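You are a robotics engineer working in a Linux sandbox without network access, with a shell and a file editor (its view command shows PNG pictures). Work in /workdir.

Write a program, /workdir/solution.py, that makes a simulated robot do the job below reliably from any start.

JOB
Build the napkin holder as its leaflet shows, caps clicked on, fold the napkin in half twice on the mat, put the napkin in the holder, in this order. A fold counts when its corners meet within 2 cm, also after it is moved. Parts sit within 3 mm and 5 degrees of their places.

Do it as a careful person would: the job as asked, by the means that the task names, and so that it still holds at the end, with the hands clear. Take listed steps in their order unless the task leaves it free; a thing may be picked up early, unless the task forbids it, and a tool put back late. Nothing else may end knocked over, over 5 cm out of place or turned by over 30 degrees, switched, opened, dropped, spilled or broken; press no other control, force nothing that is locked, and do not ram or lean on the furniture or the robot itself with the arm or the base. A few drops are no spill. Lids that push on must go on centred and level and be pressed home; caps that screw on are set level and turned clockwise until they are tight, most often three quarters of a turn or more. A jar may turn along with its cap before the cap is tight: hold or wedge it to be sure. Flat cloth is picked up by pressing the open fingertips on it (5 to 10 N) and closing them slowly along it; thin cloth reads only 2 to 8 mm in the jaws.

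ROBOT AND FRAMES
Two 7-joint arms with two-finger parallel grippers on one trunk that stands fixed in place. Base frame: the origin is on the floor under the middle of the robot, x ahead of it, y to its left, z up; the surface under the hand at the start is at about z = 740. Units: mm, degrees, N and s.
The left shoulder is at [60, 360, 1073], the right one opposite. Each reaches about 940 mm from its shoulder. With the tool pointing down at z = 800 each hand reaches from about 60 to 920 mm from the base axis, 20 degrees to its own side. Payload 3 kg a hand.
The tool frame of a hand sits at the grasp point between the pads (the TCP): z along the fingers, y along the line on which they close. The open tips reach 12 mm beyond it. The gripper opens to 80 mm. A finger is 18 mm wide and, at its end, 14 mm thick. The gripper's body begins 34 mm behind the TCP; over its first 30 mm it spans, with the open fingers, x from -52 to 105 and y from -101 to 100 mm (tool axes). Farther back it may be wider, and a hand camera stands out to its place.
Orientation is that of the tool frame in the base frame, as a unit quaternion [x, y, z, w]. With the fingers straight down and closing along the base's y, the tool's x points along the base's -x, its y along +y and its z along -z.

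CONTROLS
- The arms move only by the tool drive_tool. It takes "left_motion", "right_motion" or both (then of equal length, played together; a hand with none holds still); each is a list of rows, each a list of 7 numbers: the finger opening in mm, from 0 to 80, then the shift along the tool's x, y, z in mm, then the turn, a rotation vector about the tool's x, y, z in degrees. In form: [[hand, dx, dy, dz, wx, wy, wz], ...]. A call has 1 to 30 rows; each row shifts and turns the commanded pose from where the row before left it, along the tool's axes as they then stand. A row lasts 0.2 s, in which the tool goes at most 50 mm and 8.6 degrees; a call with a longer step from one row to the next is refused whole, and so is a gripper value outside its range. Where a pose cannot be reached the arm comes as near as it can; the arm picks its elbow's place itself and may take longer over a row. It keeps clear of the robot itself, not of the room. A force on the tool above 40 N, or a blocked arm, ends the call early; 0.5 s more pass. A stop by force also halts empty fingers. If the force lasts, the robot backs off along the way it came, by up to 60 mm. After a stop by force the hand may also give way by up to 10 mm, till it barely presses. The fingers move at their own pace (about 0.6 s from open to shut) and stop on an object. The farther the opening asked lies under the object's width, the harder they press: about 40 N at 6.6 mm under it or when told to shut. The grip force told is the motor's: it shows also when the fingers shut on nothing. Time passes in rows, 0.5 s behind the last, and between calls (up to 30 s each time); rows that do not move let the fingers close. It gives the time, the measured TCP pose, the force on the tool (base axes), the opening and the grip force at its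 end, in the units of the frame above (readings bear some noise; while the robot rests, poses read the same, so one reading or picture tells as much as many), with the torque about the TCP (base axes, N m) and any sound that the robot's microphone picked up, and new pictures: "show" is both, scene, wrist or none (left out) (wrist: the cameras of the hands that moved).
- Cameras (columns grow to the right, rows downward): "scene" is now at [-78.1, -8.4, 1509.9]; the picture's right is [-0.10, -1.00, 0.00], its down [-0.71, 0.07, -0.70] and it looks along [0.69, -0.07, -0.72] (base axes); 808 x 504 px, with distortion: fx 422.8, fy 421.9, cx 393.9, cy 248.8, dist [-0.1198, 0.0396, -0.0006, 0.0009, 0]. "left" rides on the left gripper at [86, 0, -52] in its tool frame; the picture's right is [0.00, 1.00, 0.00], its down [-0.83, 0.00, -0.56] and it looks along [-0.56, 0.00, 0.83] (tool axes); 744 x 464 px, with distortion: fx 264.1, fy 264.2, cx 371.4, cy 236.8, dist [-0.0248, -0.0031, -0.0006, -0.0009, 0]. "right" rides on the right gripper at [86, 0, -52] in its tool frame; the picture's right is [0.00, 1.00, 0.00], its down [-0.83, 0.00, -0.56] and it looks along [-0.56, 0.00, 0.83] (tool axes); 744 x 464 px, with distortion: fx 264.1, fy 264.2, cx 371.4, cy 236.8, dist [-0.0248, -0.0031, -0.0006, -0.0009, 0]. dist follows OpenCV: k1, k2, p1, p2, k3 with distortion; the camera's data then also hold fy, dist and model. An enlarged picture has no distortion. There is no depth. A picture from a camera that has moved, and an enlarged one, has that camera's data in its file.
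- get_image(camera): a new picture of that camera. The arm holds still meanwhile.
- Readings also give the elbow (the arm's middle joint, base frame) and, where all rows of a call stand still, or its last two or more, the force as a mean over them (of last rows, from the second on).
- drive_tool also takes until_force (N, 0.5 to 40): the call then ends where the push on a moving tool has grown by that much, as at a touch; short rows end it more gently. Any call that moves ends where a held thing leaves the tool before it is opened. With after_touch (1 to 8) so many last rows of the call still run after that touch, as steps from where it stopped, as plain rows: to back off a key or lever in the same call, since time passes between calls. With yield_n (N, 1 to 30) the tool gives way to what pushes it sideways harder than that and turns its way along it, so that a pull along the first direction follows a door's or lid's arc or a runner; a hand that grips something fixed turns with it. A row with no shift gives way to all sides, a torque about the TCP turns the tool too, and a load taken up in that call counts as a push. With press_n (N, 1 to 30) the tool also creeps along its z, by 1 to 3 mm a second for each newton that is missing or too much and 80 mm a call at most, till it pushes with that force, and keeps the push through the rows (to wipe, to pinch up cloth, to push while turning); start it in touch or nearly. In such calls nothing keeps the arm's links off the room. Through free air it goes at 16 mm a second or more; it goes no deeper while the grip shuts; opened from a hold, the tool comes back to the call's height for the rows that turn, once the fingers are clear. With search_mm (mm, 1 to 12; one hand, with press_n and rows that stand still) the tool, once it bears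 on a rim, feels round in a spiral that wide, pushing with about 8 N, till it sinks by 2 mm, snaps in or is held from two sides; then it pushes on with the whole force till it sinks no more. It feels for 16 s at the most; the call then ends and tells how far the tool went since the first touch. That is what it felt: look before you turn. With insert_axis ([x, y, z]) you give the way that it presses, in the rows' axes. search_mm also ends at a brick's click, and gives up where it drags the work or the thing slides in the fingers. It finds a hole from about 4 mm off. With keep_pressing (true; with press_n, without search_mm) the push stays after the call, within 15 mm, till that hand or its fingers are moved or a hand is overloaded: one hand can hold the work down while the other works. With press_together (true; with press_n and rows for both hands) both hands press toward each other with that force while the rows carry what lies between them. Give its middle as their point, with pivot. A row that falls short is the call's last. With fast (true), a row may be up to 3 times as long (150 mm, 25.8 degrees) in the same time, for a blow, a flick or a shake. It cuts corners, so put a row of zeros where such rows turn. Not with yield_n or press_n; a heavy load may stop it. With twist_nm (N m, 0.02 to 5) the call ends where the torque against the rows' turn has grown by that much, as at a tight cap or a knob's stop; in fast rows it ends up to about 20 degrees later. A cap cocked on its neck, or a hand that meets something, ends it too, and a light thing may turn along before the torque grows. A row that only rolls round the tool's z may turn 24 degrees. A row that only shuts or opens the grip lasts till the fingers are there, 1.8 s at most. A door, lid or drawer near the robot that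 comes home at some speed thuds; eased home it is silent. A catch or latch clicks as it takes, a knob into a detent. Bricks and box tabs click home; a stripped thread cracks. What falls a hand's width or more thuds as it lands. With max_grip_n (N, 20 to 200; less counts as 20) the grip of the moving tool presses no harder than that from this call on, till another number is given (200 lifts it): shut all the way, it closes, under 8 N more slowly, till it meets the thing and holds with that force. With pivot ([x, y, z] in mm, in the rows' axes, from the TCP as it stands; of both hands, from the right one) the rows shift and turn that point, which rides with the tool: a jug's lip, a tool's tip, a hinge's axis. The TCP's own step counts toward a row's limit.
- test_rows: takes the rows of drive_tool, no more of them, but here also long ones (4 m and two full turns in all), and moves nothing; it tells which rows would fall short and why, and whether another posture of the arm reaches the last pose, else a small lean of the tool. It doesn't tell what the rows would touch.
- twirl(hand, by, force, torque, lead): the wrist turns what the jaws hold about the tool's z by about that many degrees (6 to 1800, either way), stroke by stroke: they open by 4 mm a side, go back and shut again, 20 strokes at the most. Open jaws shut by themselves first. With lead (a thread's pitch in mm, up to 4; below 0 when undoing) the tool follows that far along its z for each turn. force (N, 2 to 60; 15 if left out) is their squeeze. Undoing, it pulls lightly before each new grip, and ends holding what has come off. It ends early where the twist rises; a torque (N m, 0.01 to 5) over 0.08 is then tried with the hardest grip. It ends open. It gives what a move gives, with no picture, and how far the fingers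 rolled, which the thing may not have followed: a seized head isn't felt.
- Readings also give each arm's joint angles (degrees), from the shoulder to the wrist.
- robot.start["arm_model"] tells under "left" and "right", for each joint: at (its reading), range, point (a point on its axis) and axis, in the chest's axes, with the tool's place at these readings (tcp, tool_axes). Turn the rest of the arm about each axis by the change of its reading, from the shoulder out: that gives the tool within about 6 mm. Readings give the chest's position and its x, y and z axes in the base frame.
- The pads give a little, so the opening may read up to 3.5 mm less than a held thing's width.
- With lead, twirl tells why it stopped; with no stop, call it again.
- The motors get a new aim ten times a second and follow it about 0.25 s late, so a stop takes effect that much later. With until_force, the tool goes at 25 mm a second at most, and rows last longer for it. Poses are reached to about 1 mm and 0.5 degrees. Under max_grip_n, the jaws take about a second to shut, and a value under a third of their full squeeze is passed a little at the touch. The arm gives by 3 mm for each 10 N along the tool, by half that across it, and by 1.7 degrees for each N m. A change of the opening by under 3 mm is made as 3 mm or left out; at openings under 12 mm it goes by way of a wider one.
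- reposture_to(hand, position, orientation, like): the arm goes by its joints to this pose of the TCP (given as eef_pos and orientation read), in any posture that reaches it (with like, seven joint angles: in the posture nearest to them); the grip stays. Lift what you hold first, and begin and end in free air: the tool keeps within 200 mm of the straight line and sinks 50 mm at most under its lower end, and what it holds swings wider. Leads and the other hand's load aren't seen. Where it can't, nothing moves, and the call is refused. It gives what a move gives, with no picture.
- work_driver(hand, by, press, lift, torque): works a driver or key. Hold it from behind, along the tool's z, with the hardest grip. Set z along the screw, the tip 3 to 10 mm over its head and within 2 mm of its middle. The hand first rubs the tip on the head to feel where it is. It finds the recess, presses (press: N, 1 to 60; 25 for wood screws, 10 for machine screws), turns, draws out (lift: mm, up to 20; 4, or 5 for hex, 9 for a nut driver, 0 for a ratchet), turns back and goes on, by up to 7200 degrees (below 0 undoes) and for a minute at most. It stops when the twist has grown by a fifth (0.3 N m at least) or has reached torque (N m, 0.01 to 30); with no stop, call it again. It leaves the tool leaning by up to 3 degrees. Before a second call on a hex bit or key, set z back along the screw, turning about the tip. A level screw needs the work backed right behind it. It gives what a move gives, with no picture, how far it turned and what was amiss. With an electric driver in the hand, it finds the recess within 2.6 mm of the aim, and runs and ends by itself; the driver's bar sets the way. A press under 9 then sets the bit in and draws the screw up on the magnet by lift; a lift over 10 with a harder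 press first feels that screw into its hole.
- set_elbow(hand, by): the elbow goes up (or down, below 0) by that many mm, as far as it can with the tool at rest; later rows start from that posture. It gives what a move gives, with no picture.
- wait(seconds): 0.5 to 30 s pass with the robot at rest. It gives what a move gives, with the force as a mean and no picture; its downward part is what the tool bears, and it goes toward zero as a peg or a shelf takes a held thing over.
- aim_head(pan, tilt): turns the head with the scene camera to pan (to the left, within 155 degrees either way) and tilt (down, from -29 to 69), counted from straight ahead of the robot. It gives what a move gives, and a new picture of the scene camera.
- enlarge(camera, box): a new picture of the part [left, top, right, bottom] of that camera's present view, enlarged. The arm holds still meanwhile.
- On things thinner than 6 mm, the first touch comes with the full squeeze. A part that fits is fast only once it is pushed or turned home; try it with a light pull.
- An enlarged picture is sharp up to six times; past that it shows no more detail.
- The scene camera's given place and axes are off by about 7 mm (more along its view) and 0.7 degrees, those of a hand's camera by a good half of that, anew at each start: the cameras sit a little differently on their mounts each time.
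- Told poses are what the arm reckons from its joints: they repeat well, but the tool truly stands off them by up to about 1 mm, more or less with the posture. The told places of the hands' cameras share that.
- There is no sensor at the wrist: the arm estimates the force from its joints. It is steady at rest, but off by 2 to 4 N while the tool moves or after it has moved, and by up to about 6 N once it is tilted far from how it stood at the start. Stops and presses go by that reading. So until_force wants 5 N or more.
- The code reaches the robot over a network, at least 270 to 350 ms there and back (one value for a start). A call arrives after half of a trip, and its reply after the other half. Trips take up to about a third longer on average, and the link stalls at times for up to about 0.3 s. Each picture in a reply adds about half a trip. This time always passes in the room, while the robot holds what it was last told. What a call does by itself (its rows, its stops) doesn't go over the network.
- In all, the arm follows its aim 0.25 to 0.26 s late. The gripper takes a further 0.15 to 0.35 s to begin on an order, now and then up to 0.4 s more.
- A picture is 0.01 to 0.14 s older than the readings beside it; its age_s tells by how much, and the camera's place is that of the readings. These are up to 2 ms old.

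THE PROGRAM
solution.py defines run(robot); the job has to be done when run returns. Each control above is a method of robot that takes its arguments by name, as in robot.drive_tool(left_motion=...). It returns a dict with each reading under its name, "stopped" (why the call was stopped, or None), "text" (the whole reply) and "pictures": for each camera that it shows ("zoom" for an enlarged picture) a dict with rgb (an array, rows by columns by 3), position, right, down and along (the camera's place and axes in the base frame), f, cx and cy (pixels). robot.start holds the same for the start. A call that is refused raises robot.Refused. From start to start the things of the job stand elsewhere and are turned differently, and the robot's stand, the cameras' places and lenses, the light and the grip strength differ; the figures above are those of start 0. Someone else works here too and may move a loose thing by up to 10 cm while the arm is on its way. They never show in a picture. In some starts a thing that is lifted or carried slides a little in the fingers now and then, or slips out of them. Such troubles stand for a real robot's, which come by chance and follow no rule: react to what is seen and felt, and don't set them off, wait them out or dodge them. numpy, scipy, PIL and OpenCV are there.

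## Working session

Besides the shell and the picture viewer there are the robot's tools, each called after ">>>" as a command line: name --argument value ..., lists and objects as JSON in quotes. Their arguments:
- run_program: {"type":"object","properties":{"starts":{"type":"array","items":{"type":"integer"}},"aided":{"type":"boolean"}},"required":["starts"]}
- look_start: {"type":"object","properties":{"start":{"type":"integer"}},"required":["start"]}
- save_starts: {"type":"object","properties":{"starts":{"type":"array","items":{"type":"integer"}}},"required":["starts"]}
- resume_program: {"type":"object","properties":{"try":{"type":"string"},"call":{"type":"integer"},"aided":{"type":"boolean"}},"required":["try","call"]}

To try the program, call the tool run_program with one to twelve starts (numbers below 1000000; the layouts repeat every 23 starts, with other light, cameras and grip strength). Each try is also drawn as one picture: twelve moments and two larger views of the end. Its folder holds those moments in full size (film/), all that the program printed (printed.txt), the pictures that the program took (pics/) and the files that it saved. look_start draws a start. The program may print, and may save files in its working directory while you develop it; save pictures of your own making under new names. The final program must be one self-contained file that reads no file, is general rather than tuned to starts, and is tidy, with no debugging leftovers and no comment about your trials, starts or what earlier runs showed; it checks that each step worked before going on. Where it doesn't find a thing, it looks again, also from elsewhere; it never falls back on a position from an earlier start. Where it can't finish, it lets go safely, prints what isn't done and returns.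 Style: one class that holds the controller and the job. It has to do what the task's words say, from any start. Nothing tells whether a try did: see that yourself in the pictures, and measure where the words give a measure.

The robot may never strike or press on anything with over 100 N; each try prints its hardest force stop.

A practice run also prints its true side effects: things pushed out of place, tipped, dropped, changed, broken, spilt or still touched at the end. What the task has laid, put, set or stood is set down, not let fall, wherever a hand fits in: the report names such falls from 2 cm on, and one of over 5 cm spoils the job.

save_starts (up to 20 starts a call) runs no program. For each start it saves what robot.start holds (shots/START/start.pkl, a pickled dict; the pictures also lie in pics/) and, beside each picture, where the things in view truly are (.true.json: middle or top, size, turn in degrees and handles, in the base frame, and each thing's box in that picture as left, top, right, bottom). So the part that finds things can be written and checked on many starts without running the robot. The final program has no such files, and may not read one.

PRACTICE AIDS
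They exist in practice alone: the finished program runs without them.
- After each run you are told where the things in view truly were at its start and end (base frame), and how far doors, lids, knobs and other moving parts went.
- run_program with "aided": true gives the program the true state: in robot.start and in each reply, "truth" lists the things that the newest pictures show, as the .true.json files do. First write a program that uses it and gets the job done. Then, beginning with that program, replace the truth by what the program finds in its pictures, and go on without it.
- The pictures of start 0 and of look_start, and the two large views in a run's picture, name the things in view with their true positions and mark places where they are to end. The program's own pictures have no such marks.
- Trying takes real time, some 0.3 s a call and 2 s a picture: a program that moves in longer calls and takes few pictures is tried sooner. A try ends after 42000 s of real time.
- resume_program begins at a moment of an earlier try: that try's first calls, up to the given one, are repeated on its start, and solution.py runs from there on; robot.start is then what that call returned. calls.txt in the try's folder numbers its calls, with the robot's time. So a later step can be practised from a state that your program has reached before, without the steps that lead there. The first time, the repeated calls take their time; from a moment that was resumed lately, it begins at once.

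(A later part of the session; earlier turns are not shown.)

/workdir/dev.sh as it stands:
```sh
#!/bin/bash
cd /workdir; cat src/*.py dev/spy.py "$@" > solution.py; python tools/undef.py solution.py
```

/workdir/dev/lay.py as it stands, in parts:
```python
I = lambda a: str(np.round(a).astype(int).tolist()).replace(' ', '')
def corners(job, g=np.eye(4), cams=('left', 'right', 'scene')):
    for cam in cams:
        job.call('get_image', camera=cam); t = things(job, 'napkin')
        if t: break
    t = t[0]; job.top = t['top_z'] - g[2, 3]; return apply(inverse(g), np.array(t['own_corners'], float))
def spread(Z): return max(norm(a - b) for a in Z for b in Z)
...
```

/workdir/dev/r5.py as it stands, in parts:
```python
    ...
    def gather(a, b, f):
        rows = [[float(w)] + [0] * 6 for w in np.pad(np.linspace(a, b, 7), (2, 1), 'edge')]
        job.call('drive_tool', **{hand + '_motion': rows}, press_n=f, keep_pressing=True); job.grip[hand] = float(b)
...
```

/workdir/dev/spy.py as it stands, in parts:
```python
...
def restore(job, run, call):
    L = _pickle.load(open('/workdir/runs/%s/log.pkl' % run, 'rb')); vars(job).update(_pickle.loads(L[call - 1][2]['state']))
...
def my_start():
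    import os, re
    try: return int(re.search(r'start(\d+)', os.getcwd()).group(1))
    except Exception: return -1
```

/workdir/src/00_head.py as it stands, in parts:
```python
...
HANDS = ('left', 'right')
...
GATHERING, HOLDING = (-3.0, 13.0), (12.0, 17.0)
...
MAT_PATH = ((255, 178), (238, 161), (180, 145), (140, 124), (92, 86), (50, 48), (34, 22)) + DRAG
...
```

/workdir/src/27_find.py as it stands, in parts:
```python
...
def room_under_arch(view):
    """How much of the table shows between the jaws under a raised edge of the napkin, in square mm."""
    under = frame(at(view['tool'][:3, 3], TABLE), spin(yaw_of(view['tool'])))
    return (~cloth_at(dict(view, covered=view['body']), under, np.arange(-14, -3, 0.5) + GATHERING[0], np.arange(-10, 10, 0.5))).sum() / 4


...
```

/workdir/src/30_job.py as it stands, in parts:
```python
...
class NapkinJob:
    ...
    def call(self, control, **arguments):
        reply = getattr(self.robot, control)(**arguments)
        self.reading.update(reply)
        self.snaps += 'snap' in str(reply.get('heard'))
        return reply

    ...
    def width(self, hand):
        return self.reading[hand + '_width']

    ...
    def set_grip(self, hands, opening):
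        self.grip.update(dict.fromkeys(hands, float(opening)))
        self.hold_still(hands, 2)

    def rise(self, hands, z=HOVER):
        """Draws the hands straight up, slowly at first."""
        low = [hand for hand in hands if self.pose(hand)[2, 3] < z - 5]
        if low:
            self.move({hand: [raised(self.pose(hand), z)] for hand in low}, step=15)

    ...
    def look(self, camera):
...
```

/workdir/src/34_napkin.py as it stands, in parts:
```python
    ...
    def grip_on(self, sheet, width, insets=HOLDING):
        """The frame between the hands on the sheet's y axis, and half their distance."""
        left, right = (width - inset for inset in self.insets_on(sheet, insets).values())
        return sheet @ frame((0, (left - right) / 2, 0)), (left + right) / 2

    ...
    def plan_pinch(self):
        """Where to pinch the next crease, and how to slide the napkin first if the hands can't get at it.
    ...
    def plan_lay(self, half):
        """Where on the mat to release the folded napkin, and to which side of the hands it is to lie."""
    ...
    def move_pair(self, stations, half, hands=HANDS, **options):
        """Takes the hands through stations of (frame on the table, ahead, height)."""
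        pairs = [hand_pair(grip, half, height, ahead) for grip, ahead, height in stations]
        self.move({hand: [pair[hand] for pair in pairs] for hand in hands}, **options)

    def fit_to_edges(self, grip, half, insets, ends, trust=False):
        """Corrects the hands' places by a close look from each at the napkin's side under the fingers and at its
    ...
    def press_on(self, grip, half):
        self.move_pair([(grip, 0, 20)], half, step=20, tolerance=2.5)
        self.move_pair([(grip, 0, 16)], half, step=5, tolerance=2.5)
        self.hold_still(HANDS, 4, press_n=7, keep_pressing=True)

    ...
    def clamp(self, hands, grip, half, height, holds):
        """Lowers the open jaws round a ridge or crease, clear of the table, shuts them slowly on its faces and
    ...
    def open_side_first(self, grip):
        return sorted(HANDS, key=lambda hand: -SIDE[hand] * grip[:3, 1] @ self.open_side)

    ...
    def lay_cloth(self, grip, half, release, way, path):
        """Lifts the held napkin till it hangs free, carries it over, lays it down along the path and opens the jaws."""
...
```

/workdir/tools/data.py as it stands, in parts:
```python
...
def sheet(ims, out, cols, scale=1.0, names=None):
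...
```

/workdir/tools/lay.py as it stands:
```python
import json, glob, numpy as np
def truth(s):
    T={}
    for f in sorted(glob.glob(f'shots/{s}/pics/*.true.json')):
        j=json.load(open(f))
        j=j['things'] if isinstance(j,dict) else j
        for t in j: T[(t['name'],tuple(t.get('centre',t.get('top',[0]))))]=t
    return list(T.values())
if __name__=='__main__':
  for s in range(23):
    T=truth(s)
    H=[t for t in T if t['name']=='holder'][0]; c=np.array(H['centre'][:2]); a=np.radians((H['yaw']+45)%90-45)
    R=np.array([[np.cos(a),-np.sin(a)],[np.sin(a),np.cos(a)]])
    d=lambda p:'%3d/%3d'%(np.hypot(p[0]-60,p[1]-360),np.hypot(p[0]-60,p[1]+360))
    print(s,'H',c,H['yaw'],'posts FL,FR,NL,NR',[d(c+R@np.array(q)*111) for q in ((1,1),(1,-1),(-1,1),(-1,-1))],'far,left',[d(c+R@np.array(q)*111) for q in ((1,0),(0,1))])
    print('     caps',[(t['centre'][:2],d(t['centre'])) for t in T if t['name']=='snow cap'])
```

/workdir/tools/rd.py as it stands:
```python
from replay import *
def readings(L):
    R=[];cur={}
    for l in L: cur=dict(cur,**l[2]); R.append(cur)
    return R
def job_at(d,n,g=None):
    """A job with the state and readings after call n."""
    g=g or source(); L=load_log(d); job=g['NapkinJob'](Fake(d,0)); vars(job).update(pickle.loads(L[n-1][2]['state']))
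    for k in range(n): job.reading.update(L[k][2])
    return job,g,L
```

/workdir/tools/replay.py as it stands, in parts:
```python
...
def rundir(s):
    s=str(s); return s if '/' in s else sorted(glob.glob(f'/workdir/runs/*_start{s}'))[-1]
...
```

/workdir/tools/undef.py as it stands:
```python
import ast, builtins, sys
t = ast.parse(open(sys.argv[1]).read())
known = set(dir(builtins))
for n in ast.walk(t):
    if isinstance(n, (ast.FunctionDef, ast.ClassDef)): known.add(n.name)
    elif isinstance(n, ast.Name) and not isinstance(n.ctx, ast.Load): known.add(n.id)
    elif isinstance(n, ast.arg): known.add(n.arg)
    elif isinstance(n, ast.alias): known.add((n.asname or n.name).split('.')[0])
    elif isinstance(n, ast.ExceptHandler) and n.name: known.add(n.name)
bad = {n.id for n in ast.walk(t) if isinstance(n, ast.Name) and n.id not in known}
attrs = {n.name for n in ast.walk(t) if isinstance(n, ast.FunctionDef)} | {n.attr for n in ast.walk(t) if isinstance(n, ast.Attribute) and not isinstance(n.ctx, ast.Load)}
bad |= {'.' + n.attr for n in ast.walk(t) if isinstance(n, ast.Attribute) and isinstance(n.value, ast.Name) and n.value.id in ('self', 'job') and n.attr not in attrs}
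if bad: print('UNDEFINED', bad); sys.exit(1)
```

>>> resume_program --try "runs/216_start326" --call 88 --aided true

```text
start 326: the program ran to its end; ended at 268 s after 35 calls; force stops 0; side effects: none; picture: runs/218_start326/film.png
truly, at the start (base frame, mm): holder middle [528.0, -69.0, 768.0], turned -97.0 degrees; snowflake panel middle [598.0, -237.0, 764.0], turned -1.0 degrees; lettered panel middle [597.0, -273.0, 764.0], turned -1.0 degrees; snowflake panel middle [597.0, -309.0, 764.0], turned -1.0 degrees; lettered panel middle [596.0, -345.0, 764.0], turned -1.0 degrees; snow cap middle [792.0, 12.0, 750.0], turned 35.0 degrees; snow cap middle [771.0, -329.0, 750.0], turned -46.0 degrees; snow cap middle [730.0, 7.0, 750.0], turned 44.0 degrees; snow cap middle [717.0, -163.0, 750.0], turned -54.0 degrees; napkin middle [737.0, 259.0, 741.0], its own corners [[557.0, 412.0, 741.0], [582.0, 80.0, 741.0], [917.0, 112.0, 741.0], [892.0, 430.0, 741.0]], 97% lying open; mat top [710.0, 260.0, 740.0], turned 90.0 degrees; holder top [528.0, -69.0, 748.0], turned 83.0 degrees; panel rest middle [597.0, -291.0, 748.0], turned -91.0 degrees; long snowflake arm middle [585.0, -472.0, 746.0], turned -3.0 degrees; long snowflake arm middle [585.0, -538.0, 746.0], turned 1.0 degrees; long snowflake arm middle [735.0, -472.0, 746.0], turned 3.0 degrees
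truly, at the end (base frame, mm): holder middle [528.0, -69.0, 768.0], turned -97.0 degrees; snowflake panel middle [598.0, -237.0, 764.0], turned -1.0 degrees; lettered panel middle [597.0, -273.0, 764.0], turned -1.0 degrees; snowflake panel middle [597.0, -309.0, 764.0], turned -1.0 degrees; lettered panel middle [596.0, -345.0, 764.0], turned -1.0 degrees; snow cap middle [717.0, -163.0, 750.0], turned -54.0 degrees; napkin middle [524.0, 249.0, 741.0], its own corners [[660.0, 374.0, 742.0], [342.0, 281.0, 743.0], [344.0, 277.0, 741.0], [657.0, 369.0, 741.0]], 51% lying open; mat top [710.0, 260.0, 740.0], turned 90.0 degrees; holder top [528.0, -69.0, 748.0], turned 83.0 degrees; star ornament pack middle [550.0, 760.0, 778.0], turned -90.0 degrees
(44, 7, 6, 0) arch 13 [159,-153,-153,154] [10,12,8,6]
(50, 7, 6, 0) arch 6 [156,-151,-151,152] [12,14,8,8]
(38, 7, 6, 0) arch 1 [156,-152,-152,153] [13,13,9,8]
calls 35 time 268
```

>>> resume_program --try "runs/216_start325" --call 81 --aided true

```text
start 325: the program ran to its end; ended at 258 s after 35 calls; force stops 0; side effects: none; picture: runs/219_start325/film.png
truly, at the start (base frame, mm): holder middle [586.0, 24.0, 768.0], turned -92.0 degrees; snowflake panel middle [652.0, -188.0, 764.0], turned -30.0 degrees; lettered panel middle [634.0, -219.0, 764.0], turned -30.0 degrees; snowflake panel middle [616.0, -250.0, 764.0], turned -30.0 degrees; lettered panel middle [598.0, -282.0, 764.0], turned -30.0 degrees; snow cap middle [815.0, 125.0, 750.0], turned 83.0 degrees; snow cap middle [769.0, 58.0, 750.0], turned -125.0 degrees; snow cap middle [773.0, -55.0, 750.0], turned 3.0 degrees; snow cap middle [790.0, -113.0, 750.0], turned 80.0 degrees; napkin middle [710.0,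 361.0, 741.0], its own corners [[525.0, 508.0, 741.0], [560.0, 177.0, 741.0], [894.0, 219.0, 741.0], [859.0, 536.0, 741.0]], 98% lying open; mat top [710.0, 360.0, 740.0], turned 90.0 degrees; holder top [586.0, 24.0, 748.0], turned 88.0 degrees; panel rest middle [625.0, -235.0, 748.0], turned -120.0 degrees; long snowflake arm middle [585.0, -372.0, 746.0], turned -3.0 degrees; long snowflake arm middle [585.0, -438.0, 746.0], turned 1.0 degrees; long snowflake arm middle [735.0, -372.0, 746.0], turned 3.0 degrees
truly, at the end (base frame, mm): holder middle [586.0, 24.0, 768.0], turned -92.0 degrees; snowflake panel middle [652.0, -188.0, 764.0], turned -30.0 degrees; lettered panel middle [634.0, -219.0, 764.0], turned -30.0 degrees; snowflake panel middle [616.0, -250.0, 764.0], turned -30.0 degrees; lettered panel middle [598.0, -282.0, 764.0], turned -30.0 degrees; napkin middle [493.0, 299.0, 741.0], its own corners [[617.0, 435.0, 742.0], [309.0, 315.0, 742.0], [312.0, 314.0, 741.0], [615.0, 431.0, 741.0]], 51% lying open; mat top [710.0, 360.0, 740.0], turned 90.0 degrees; holder top [586.0, 24.0, 748.0], turned 88.0 degrees
(44, 7, 6, 0) arch 0 [158,-151,-149,155] [11,13,10,7]
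(50, 7, 6, 0) arch 0 [154,-152,-150,153] [15,12,10,10]
(38, 7, 6, 0) arch 0 [154,-152,-150,152] [17,13,10,12]
calls 35 time 258
```

>>> resume_program --try "runs/216_start329" --call 73 --aided true

```text
start 329: the program ran to its end; ended at 237 s after 35 calls; force stops 0; side effects: none; picture: runs/220_start329/film.png
truly, at the start (base frame, mm): holder middle [559.0, -68.0, 768.0], turned -177.0 degrees; snowflake panel middle [578.0, -290.0, 764.0], turned -8.0 degrees; lettered panel middle [573.0, -326.0, 764.0], turned -8.0 degrees; snowflake panel middle [568.0, -362.0, 764.0], turned -8.0 degrees; lettered panel middle [563.0, -397.0, 764.0], turned -8.0 degrees; snow cap middle [795.0, -30.0, 750.0], turned -82.0 degrees; snow cap middle [732.0, -6.0, 750.0], turned 103.0 degrees; snow cap middle [762.0, 37.0, 750.0], turned -117.0 degrees; snow cap middle [811.0, 38.0, 750.0], turned -51.0 degrees; napkin middle [687.0, 306.0, 741.0], its own corners [[485.0, 430.0, 741.0], [561.0, 105.0, 741.0], [887.0, 188.0, 741.0], [814.0, 498.0, 741.0]], 98% lying open; mat top [710.0, 260.0, 740.0], turned 90.0 degrees; holder top [559.0, -68.0, 748.0], turned 3.0 degrees; panel rest middle [571.0, -344.0, 748.0], turned -98.0 degrees; long snowflake arm middle [585.0, -472.0, 746.0], turned -3.0 degrees; long snowflake arm middle [585.0, -538.0, 746.0], turned 1.0 degrees; long snowflake arm middle [735.0, -472.0, 746.0], turned 3.0 degrees
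truly, at the end (base frame, mm): holder middle [559.0, -68.0, 768.0], turned -177.0 degrees; snowflake panel middle [578.0, -290.0, 764.0], turned -8.0 degrees; lettered panel middle [573.0, -326.0, 764.0], turned -8.0 degrees; snowflake panel middle [568.0, -362.0, 764.0], turned -8.0 degrees; lettered panel middle [563.0, -397.0, 764.0], turned -8.0 degrees; napkin middle [554.0, 228.0, 741.0], its own corners [[681.0, 363.0, 742.0], [370.0, 248.0, 742.0], [374.0, 246.0, 741.0], [680.0, 357.0, 741.0]], 51% lying open; mat top [710.0, 260.0, 740.0], turned 90.0 degrees; holder top [559.0, -68.0, 748.0], turned 3.0 degrees
(44, 7, 6, 0) arch 0 [157,-154,-154,154] [13,10,6,8]
(50, 7, 6, 0) arch 0 [154,-153,-151,152] [16,11,6,11]
(38, 7, 6, 0) arch 0 [153,-153,-151,152] [17,10,6,11]
calls 35 time 236
```

```bash
cd /workdir/tools; cat > zm.py <<'E'
from rd import *
import sys
ims=[];labs=[];w=int(sys.argv[3])
for s in sys.argv[1].split(','):
    for k,f in enumerate(sorted(glob.glob(rundir(s)+'/pics/*zoom*.png'))[:int(sys.argv[4]) if len(sys.argv)>4 else 99]):
        i=np.array(Image.open(f).convert('RGB')); ims.append(cv2.resize(i,(w,w*i.shape[0]//i.shape[1]),interpolation=cv2.INTER_AREA)); labs.append('%s.%d'%(s,k))
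sheet(ims,'/workdir/v/a.png',int(sys.argv[2]),1.0,labs)
E
python zm.py 326,325,329 3 280
```

```text
(no output)
```

View /workdir/v/a.png

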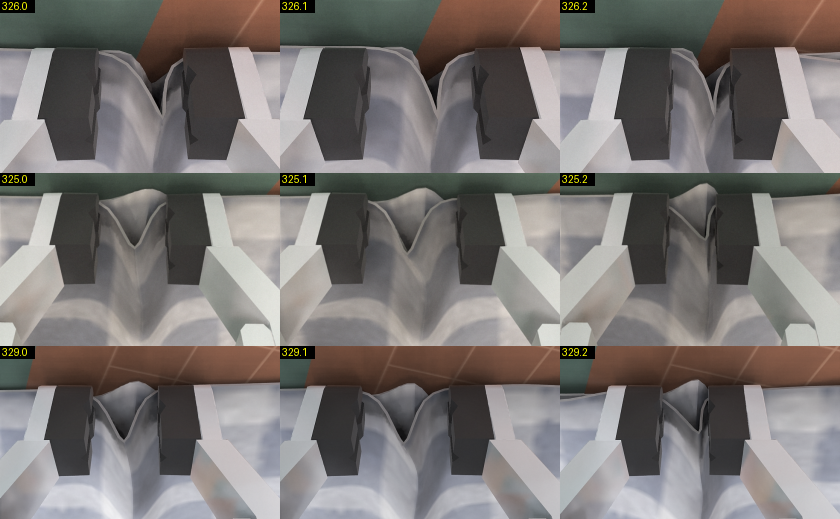

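```bash
cd /workdir; cat > dev/r6.py <<'E'
RUN, CALL = {326: ('216_start326', 88), 325: ('216_start325', 81), 329: ('216_start329', 73), 330: ('209_start330', 275)}[my_start()]
def main(job):
    restore(job, RUN, CALL); job.grip = dict.fromkeys(HANDS, 50.0)
    (sheet, length, width), _ = job.plan_pinch()
    grip, half = job.fit_to_edges(*job.grip_on(sheet, width, GATHERING), GATHERING, (-length, length), trust=True); op, cl = job.open_side_first(grip)
    G, H = job.grip_on(grip, half, np.subtract(HOLDING, GATHERING))
    zoom = lambda h: job.call('enlarge', camera=h, box=[282, 285, 462, 410])
    W = lambda h: '%.1f,%d' % (job.width(h), job.reading[h + '_finger_force'])
    job.press_on(grip, half); job.gather([cl], 26); zoom(cl); job.gather([cl], 16)
    job.move_pair([(grip, 0, 24)], half, [cl], step=8); job.set_grip([cl], 30)
    print('closed', job.clamp([cl], G, H, 18, job.holds_cloth), W(cl))
    job.move_pair([(G, 0, 65)], H - 5, [cl], step=8); print(W(cl), I(job.reading[cl + '_contact_force'])); zoom(op)
    job.gather([op], 26); print('arch', room_under_arch(job.look(op))); zoom(op); job.gather([op], 16)
    job.move_pair([(G, 0, 26)], H, [cl], step=8)
    job.move_pair([(grip, 0, 24)], half, [op], step=8); job.set_grip([op], 30)
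    print('open', job.clamp([op], G, H, 18, job.holds_cloth), W(op), W(cl))
    release, way = job.plan_lay(H); job.lay_cloth(G, H + 3, release, way, MAT_PATH); zoom(cl); job.rise(HANDS, 870); Z = corners(job, release); print('e%d' % spread(Z), I(Z[:, 0] * way - 150), job.top)
E
./dev.sh dev/lay.py dev/r6.py
```

```text
(no output)
```

>>> resume_program --try "runs/216_start325" --call 81 --aided true

```text
start 325: the program ran to its end; ended at 281 s after 38 calls; force stops 0; side effects: none; picture: runs/221_start325/film.png
truly, at the start (base frame, mm): holder middle [586.0, 24.0, 768.0], turned -92.0 degrees; snowflake panel middle [652.0, -188.0, 764.0], turned -30.0 degrees; lettered panel middle [634.0, -219.0, 764.0], turned -30.0 degrees; snowflake panel middle [616.0, -250.0, 764.0], turned -30.0 degrees; lettered panel middle [598.0, -282.0, 764.0], turned -30.0 degrees; snow cap middle [815.0, 125.0, 750.0], turned 83.0 degrees; snow cap middle [769.0, 58.0, 750.0], turned -125.0 degrees; snow cap middle [773.0, -55.0, 750.0], turned 3.0 degrees; snow cap middle [790.0, -113.0, 750.0], turned 80.0 degrees; napkin middle [710.0, 361.0, 741.0], its own corners [[525.0, 508.0, 741.0], [560.0, 177.0, 741.0], [894.0, 219.0, 741.0], [859.0, 536.0, 741.0]], 98% lying open; mat top [710.0, 360.0, 740.0], turned 90.0 degrees; holder top [586.0, 24.0, 748.0], turned 88.0 degrees; panel rest middle [625.0, -235.0, 748.0], turned -120.0 degrees; long snowflake arm middle [585.0, -372.0, 746.0], turned -3.0 degrees; long snowflake arm middle [585.0, -438.0, 746.0], turned 1.0 degrees; long snowflake arm middle [735.0, -372.0, 746.0], turned 3.0 degrees
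truly, at the end (base frame, mm): holder middle [586.0, 24.0, 768.0], turned -92.0 degrees; snowflake panel middle [652.0, -188.0, 764.0], turned -30.0 degrees; lettered panel middle [634.0, -219.0, 764.0], turned -30.0 degrees; snowflake panel middle [616.0, -250.0, 764.0], turned -30.0 degrees; lettered panel middle [598.0, -282.0, 764.0], turned -30.0 degrees; snow cap middle [815.0, 125.0, 750.0], turned 83.0 degrees; snow cap middle [769.0, 58.0, 750.0], turned -125.0 degrees; snow cap middle [773.0, -55.0, 750.0], turned 3.0 degrees; snow cap middle [790.0, -113.0, 750.0], turned 80.0 degrees; napkin middle [612.0, 264.0, 743.0], its own corners [[709.0, 328.0, 742.0], [691.0, 340.0, 741.0], [703.0, 329.0, 741.0], [703.0, 327.0, 742.0]], 26% lying open; mat top [710.0, 360.0, 740.0], turned 90.0 degrees; holder top [586.0, 24.0, 748.0], turned 88.0 degrees
closed True 4.1,8
4.1,8 [0,2,-3]
arch 62.5
open True 3.4,8 4.1,8
e21 [3,-17,-3,-3] 18.0
calls 38 time 280
```

>>> resume_program --try "runs/216_start329" --call 73 --aided true

```text
start 329: the program ran to its end; ended at 265 s after 39 calls; force stops 0; side effects: none; picture: runs/222_start329/film.png
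truly, at the start (base frame, mm): holder middle [559.0, -68.0, 768.0], turned -177.0 degrees; snowflake panel middle [578.0, -290.0, 764.0], turned -8.0 degrees; lettered panel middle [573.0, -326.0, 764.0], turned -8.0 degrees; snowflake panel middle [568.0, -362.0, 764.0], turned -8.0 degrees; lettered panel middle [563.0, -397.0, 764.0], turned -8.0 degrees; snow cap middle [795.0, -30.0, 750.0], turned -82.0 degrees; snow cap middle [732.0, -6.0, 750.0], turned 103.0 degrees; snow cap middle [762.0, 37.0, 750.0], turned -117.0 degrees; snow cap middle [811.0, 38.0, 750.0], turned -51.0 degrees; napkin middle [687.0, 306.0, 741.0], its own corners [[485.0, 430.0, 741.0], [561.0, 105.0, 741.0], [887.0, 188.0, 741.0], [814.0, 498.0, 741.0]], 98% lying open; mat top [710.0, 260.0, 740.0], turned 90.0 degrees; holder top [559.0, -68.0, 748.0], turned 3.0 degrees; panel rest middle [571.0, -344.0, 748.0], turned -98.0 degrees; long snowflake arm middle [585.0, -472.0, 746.0], turned -3.0 degrees; long snowflake arm middle [585.0, -538.0, 746.0], turned 1.0 degrees; long snowflake arm middle [735.0, -472.0, 746.0], turned 3.0 degrees
truly, at the end (base frame, mm): holder middle [559.0, -68.0, 768.0], turned -177.0 degrees; snowflake panel middle [578.0, -290.0, 764.0], turned -8.0 degrees; lettered panel middle [573.0, -326.0, 764.0], turned -8.0 degrees; snowflake panel middle [568.0, -362.0, 764.0], turned -8.0 degrees; lettered panel middle [563.0, -397.0, 764.0], turned -8.0 degrees; snow cap middle [795.0, -30.0, 750.0], turned -82.0 degrees; snow cap middle [732.0, -6.0, 750.0], turned 103.0 degrees; snow cap middle [762.0, 37.0, 750.0], turned -117.0 degrees; snow cap middle [811.0, 38.0, 750.0], turned -51.0 degrees; napkin middle [621.0, 202.0, 742.0], its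 own corners [[727.0, 249.0, 743.0], [717.0, 255.0, 741.0], [722.0, 248.0, 741.0], [721.0, 249.0, 742.0]], 26% lying open; mat top [710.0, 260.0, 740.0], turned 90.0 degrees; holder top [559.0, -68.0, 748.0], turned 3.0 degrees
closed True 3.8,11
3.8,10 [-2,4,-3]
arch 114.75
open True 4.3,15 3.8,10
e11 [3,-8,-1,-2] 17.0
calls 39 time 264
```

>>> resume_program --try "runs/216_start326" --call 88 --aided true

```text
start 326: the program ran to its end; ended at 287 s after 39 calls; force stops 0; side effects: none; picture: runs/223_start326/film.png
truly, at the start (base frame, mm): holder middle [528.0, -69.0, 768.0], turned -97.0 degrees; snowflake panel middle [598.0, -237.0, 764.0], turned -1.0 degrees; lettered panel middle [597.0, -273.0, 764.0], turned -1.0 degrees; snowflake panel middle [597.0, -309.0, 764.0], turned -1.0 degrees; lettered panel middle [596.0, -345.0, 764.0], turned -1.0 degrees; snow cap middle [792.0, 12.0, 750.0], turned 35.0 degrees; snow cap middle [771.0, -329.0, 750.0], turned -46.0 degrees; snow cap middle [730.0, 7.0, 750.0], turned 44.0 degrees; snow cap middle [717.0, -163.0, 750.0], turned -54.0 degrees; napkin middle [737.0, 259.0, 741.0], its own corners [[557.0, 412.0, 741.0], [582.0, 80.0, 741.0], [917.0, 112.0, 741.0], [892.0, 430.0, 741.0]], 97% lying open; mat top [710.0, 260.0, 740.0], turned 90.0 degrees; holder top [528.0, -69.0, 748.0], turned 83.0 degrees; panel rest middle [597.0, -291.0, 748.0], turned -91.0 degrees; long snowflake arm middle [585.0, -472.0, 746.0], turned -3.0 degrees; long snowflake arm middle [585.0, -538.0, 746.0], turned 1.0 degrees; long snowflake arm middle [735.0, -472.0, 746.0], turned 3.0 degrees
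truly, at the end (base frame, mm): holder middle [528.0, -69.0, 768.0], turned -97.0 degrees; snowflake panel middle [598.0, -237.0, 764.0], turned -1.0 degrees; lettered panel middle [597.0, -273.0, 764.0], turned -1.0 degrees; snowflake panel middle [597.0, -309.0, 764.0], turned -1.0 degrees; lettered panel middle [596.0, -345.0, 764.0], turned -1.0 degrees; snow cap middle [792.0, 12.0, 750.0], turned 35.0 degrees; snow cap middle [771.0, -329.0, 750.0], turned -46.0 degrees; snow cap middle [730.0, 7.0, 750.0], turned 44.0 degrees; snow cap middle [717.0, -163.0, 750.0], turned -54.0 degrees; napkin middle [634.0, 195.0, 743.0], its own corners [[732.0, 256.0, 742.0], [724.0, 258.0, 741.0], [728.0, 252.0, 742.0], [738.0, 236.0, 741.0]], 27% lying open; mat top [710.0, 260.0, 740.0], turned 90.0 degrees; holder top [528.0, -69.0, 748.0], turned 83.0 degrees
closed True 4.2,7
4.2,7 [-1,3,-2]
arch 22.75
open True 3.8,5 4.2,7
e26 [-14,-22,-16,-2] 20.0
calls 39 time 286
```

```bash
cd /workdir/tools; python zm.py 325,329,326 4 280
```

```text
(no output)
```

View /workdir/v/a.png

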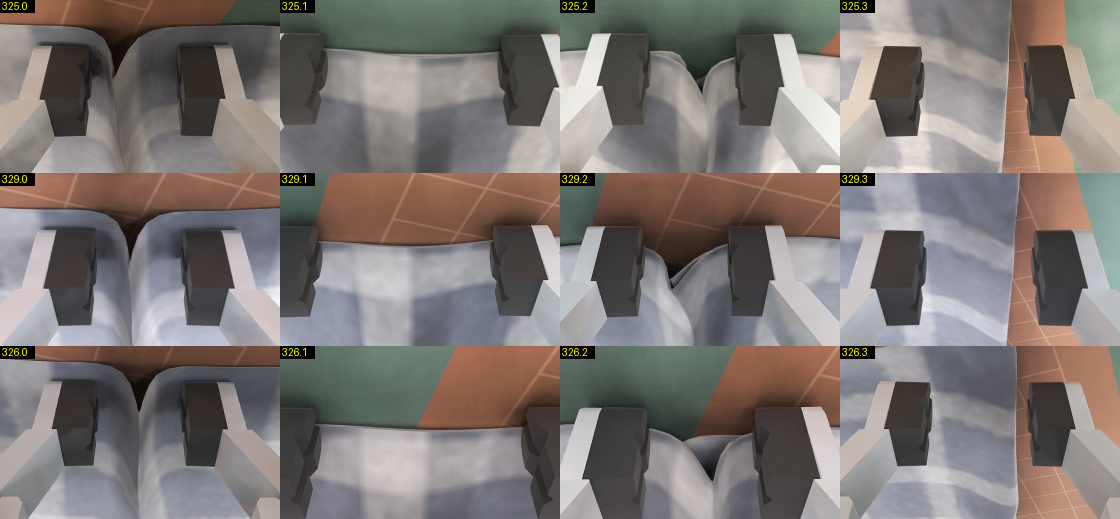

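```bash
cd /workdir; sed -i 's/^def main(job):/GATHERING = (9.0, 13.0)\ndef main(job):/' dev/r6.py; ./dev.sh dev/lay.py dev/r6.py
```

```text
(no output)
```

>>> resume_program --try "runs/216_start325" --call 81 --aided true

```text
start 325: the program ran to its end; ended at 278 s after 38 calls; force stops 0; side effects: none; picture: runs/224_start325/film.png
truly, at the start (base frame, mm): holder middle [586.0, 24.0, 768.0], turned -92.0 degrees; snowflake panel middle [652.0, -188.0, 764.0], turned -30.0 degrees; lettered panel middle [634.0, -219.0, 764.0], turned -30.0 degrees; snowflake panel middle [616.0, -250.0, 764.0], turned -30.0 degrees; lettered panel middle [598.0, -282.0, 764.0], turned -30.0 degrees; snow cap middle [815.0, 125.0, 750.0], turned 83.0 degrees; snow cap middle [769.0, 58.0, 750.0], turned -125.0 degrees; snow cap middle [773.0, -55.0, 750.0], turned 3.0 degrees; snow cap middle [790.0, -113.0, 750.0], turned 80.0 degrees; napkin middle [710.0, 361.0, 741.0], its own corners [[525.0, 508.0, 741.0], [560.0, 177.0, 741.0], [894.0, 219.0, 741.0], [859.0, 536.0, 741.0]], 98% lying open; mat top [710.0, 360.0, 740.0], turned 90.0 degrees; holder top [586.0, 24.0, 748.0], turned 88.0 degrees; panel rest middle [625.0, -235.0, 748.0], turned -120.0 degrees; long snowflake arm middle [585.0, -372.0, 746.0], turned -3.0 degrees; long snowflake arm middle [585.0, -438.0, 746.0], turned 1.0 degrees; long snowflake arm middle [735.0, -372.0, 746.0], turned 3.0 degrees
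truly, at the end (base frame, mm): holder middle [586.0, 24.0, 768.0], turned -92.0 degrees; snowflake panel middle [652.0, -188.0, 764.0], turned -30.0 degrees; lettered panel middle [634.0, -219.0, 764.0], turned -30.0 degrees; snowflake panel middle [616.0, -250.0, 764.0], turned -30.0 degrees; lettered panel middle [598.0, -282.0, 764.0], turned -30.0 degrees; snow cap middle [815.0, 125.0, 750.0], turned 83.0 degrees; snow cap middle [769.0, 58.0, 750.0], turned -125.0 degrees; snow cap middle [773.0, -55.0, 750.0], turned 3.0 degrees; snow cap middle [790.0, -113.0, 750.0], turned 80.0 degrees; napkin middle [613.0, 265.0, 743.0], its own corners [[710.0, 329.0, 743.0], [697.0, 337.0, 741.0], [704.0, 331.0, 742.0], [703.0, 330.0, 743.0]], 26% lying open; mat top [710.0, 360.0, 740.0], turned 90.0 degrees; holder top [586.0, 24.0, 748.0], turned 88.0 degrees
closed True 4.1,8
4.1,8 [-2,0,-2]
arch 102.25
open True 4.7,12 4.1,8
e15 [4,-10,-3,-3] 17.0
calls 38 time 277
```

>>> resume_program --try "runs/216_start329" --call 73 --aided true

```text
start 329: the program ran to its end; ended at 265 s after 40 calls; force stops 0; side effects: none; picture: runs/225_start329/film.png
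truly, at the start (base frame, mm): holder middle [559.0, -68.0, 768.0], turned -177.0 degrees; snowflake panel middle [578.0, -290.0, 764.0], turned -8.0 degrees; lettered panel middle [573.0, -326.0, 764.0], turned -8.0 degrees; snowflake panel middle [568.0, -362.0, 764.0], turned -8.0 degrees; lettered panel middle [563.0, -397.0, 764.0], turned -8.0 degrees; snow cap middle [795.0, -30.0, 750.0], turned -82.0 degrees; snow cap middle [732.0, -6.0, 750.0], turned 103.0 degrees; snow cap middle [762.0, 37.0, 750.0], turned -117.0 degrees; snow cap middle [811.0, 38.0, 750.0], turned -51.0 degrees; napkin middle [687.0, 306.0, 741.0], its own corners [[485.0, 430.0, 741.0], [561.0, 105.0, 741.0], [887.0, 188.0, 741.0], [814.0, 498.0, 741.0]], 98% lying open; mat top [710.0, 260.0, 740.0], turned 90.0 degrees; holder top [559.0, -68.0, 748.0], turned 3.0 degrees; panel rest middle [571.0, -344.0, 748.0], turned -98.0 degrees; long snowflake arm middle [585.0, -472.0, 746.0], turned -3.0 degrees; long snowflake arm middle [585.0, -538.0, 746.0], turned 1.0 degrees; long snowflake arm middle [735.0, -472.0, 746.0], turned 3.0 degrees
truly, at the end (base frame, mm): holder middle [559.0, -68.0, 768.0], turned -177.0 degrees; snowflake panel middle [578.0, -290.0, 764.0], turned -8.0 degrees; lettered panel middle [573.0, -326.0, 764.0], turned -8.0 degrees; snowflake panel middle [568.0, -362.0, 764.0], turned -8.0 degrees; lettered panel middle [563.0, -397.0, 764.0], turned -8.0 degrees; snow cap middle [795.0, -30.0, 750.0], turned -82.0 degrees; snow cap middle [732.0, -6.0, 750.0], turned 103.0 degrees; snow cap middle [762.0, 37.0, 750.0], turned -117.0 degrees; snow cap middle [811.0, 38.0, 750.0], turned -51.0 degrees; napkin middle [617.0, 198.0, 743.0], its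 own corners [[726.0, 249.0, 741.0], [707.0, 250.0, 741.0], [711.0, 246.0, 741.0], [719.0, 249.0, 741.0]], 26% lying open; mat top [710.0, 260.0, 740.0], turned 90.0 degrees; holder top [559.0, -68.0, 748.0], turned 3.0 degrees
closed True 2.4,39
2.4,38 [-2,2,-2]
arch 117.75
open True 4.3,14 2.4,39
e19 [2,-16,-11,-4] 18.0
calls 40 time 264
```

>>> resume_program --try "runs/216_start326" --call 88 --aided true

```text
start 326: the program ran to its end; ended at 286 s after 39 calls; force stops 0; side effects: none; picture: runs/226_start326/film.png
truly, at the start (base frame, mm): holder middle [528.0, -69.0, 768.0], turned -97.0 degrees; snowflake panel middle [598.0, -237.0, 764.0], turned -1.0 degrees; lettered panel middle [597.0, -273.0, 764.0], turned -1.0 degrees; snowflake panel middle [597.0, -309.0, 764.0], turned -1.0 degrees; lettered panel middle [596.0, -345.0, 764.0], turned -1.0 degrees; snow cap middle [792.0, 12.0, 750.0], turned 35.0 degrees; snow cap middle [771.0, -329.0, 750.0], turned -46.0 degrees; snow cap middle [730.0, 7.0, 750.0], turned 44.0 degrees; snow cap middle [717.0, -163.0, 750.0], turned -54.0 degrees; napkin middle [737.0, 259.0, 741.0], its own corners [[557.0, 412.0, 741.0], [582.0, 80.0, 741.0], [917.0, 112.0, 741.0], [892.0, 430.0, 741.0]], 97% lying open; mat top [710.0, 260.0, 740.0], turned 90.0 degrees; holder top [528.0, -69.0, 748.0], turned 83.0 degrees; panel rest middle [597.0, -291.0, 748.0], turned -91.0 degrees; long snowflake arm middle [585.0, -472.0, 746.0], turned -3.0 degrees; long snowflake arm middle [585.0, -538.0, 746.0], turned 1.0 degrees; long snowflake arm middle [735.0, -472.0, 746.0], turned 3.0 degrees
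truly, at the end (base frame, mm): holder middle [528.0, -69.0, 768.0], turned -97.0 degrees; snowflake panel middle [598.0, -237.0, 764.0], turned -1.0 degrees; lettered panel middle [597.0, -273.0, 764.0], turned -1.0 degrees; snowflake panel middle [597.0, -309.0, 764.0], turned -1.0 degrees; lettered panel middle [596.0, -345.0, 764.0], turned -1.0 degrees; snow cap middle [792.0, 12.0, 750.0], turned 35.0 degrees; snow cap middle [771.0, -329.0, 750.0], turned -46.0 degrees; snow cap middle [730.0, 7.0, 750.0], turned 44.0 degrees; snow cap middle [717.0, -163.0, 750.0], turned -54.0 degrees; napkin middle [635.0, 185.0, 743.0], its own corners [[742.0, 231.0, 744.0], [730.0, 240.0, 741.0], [736.0, 233.0, 742.0], [737.0, 232.0, 743.0]], 27% lying open; mat top [710.0, 260.0, 740.0], turned 90.0 degrees; holder top [528.0, -69.0, 748.0], turned 83.0 degrees; panel rest middle [597.0, -291.0, 748.0], turned -91.0 degrees
closed True 4.5,7
4.5,7 [-1,4,-2]
arch 174.25
open True 5.2,8 4.5,6
e15 [4,-10,-2,-1] 17.0
calls 39 time 286
```

```bash
cd /workdir/tools; python zm.py 325,329,326 3 280 3
```

```text
(no output)
```

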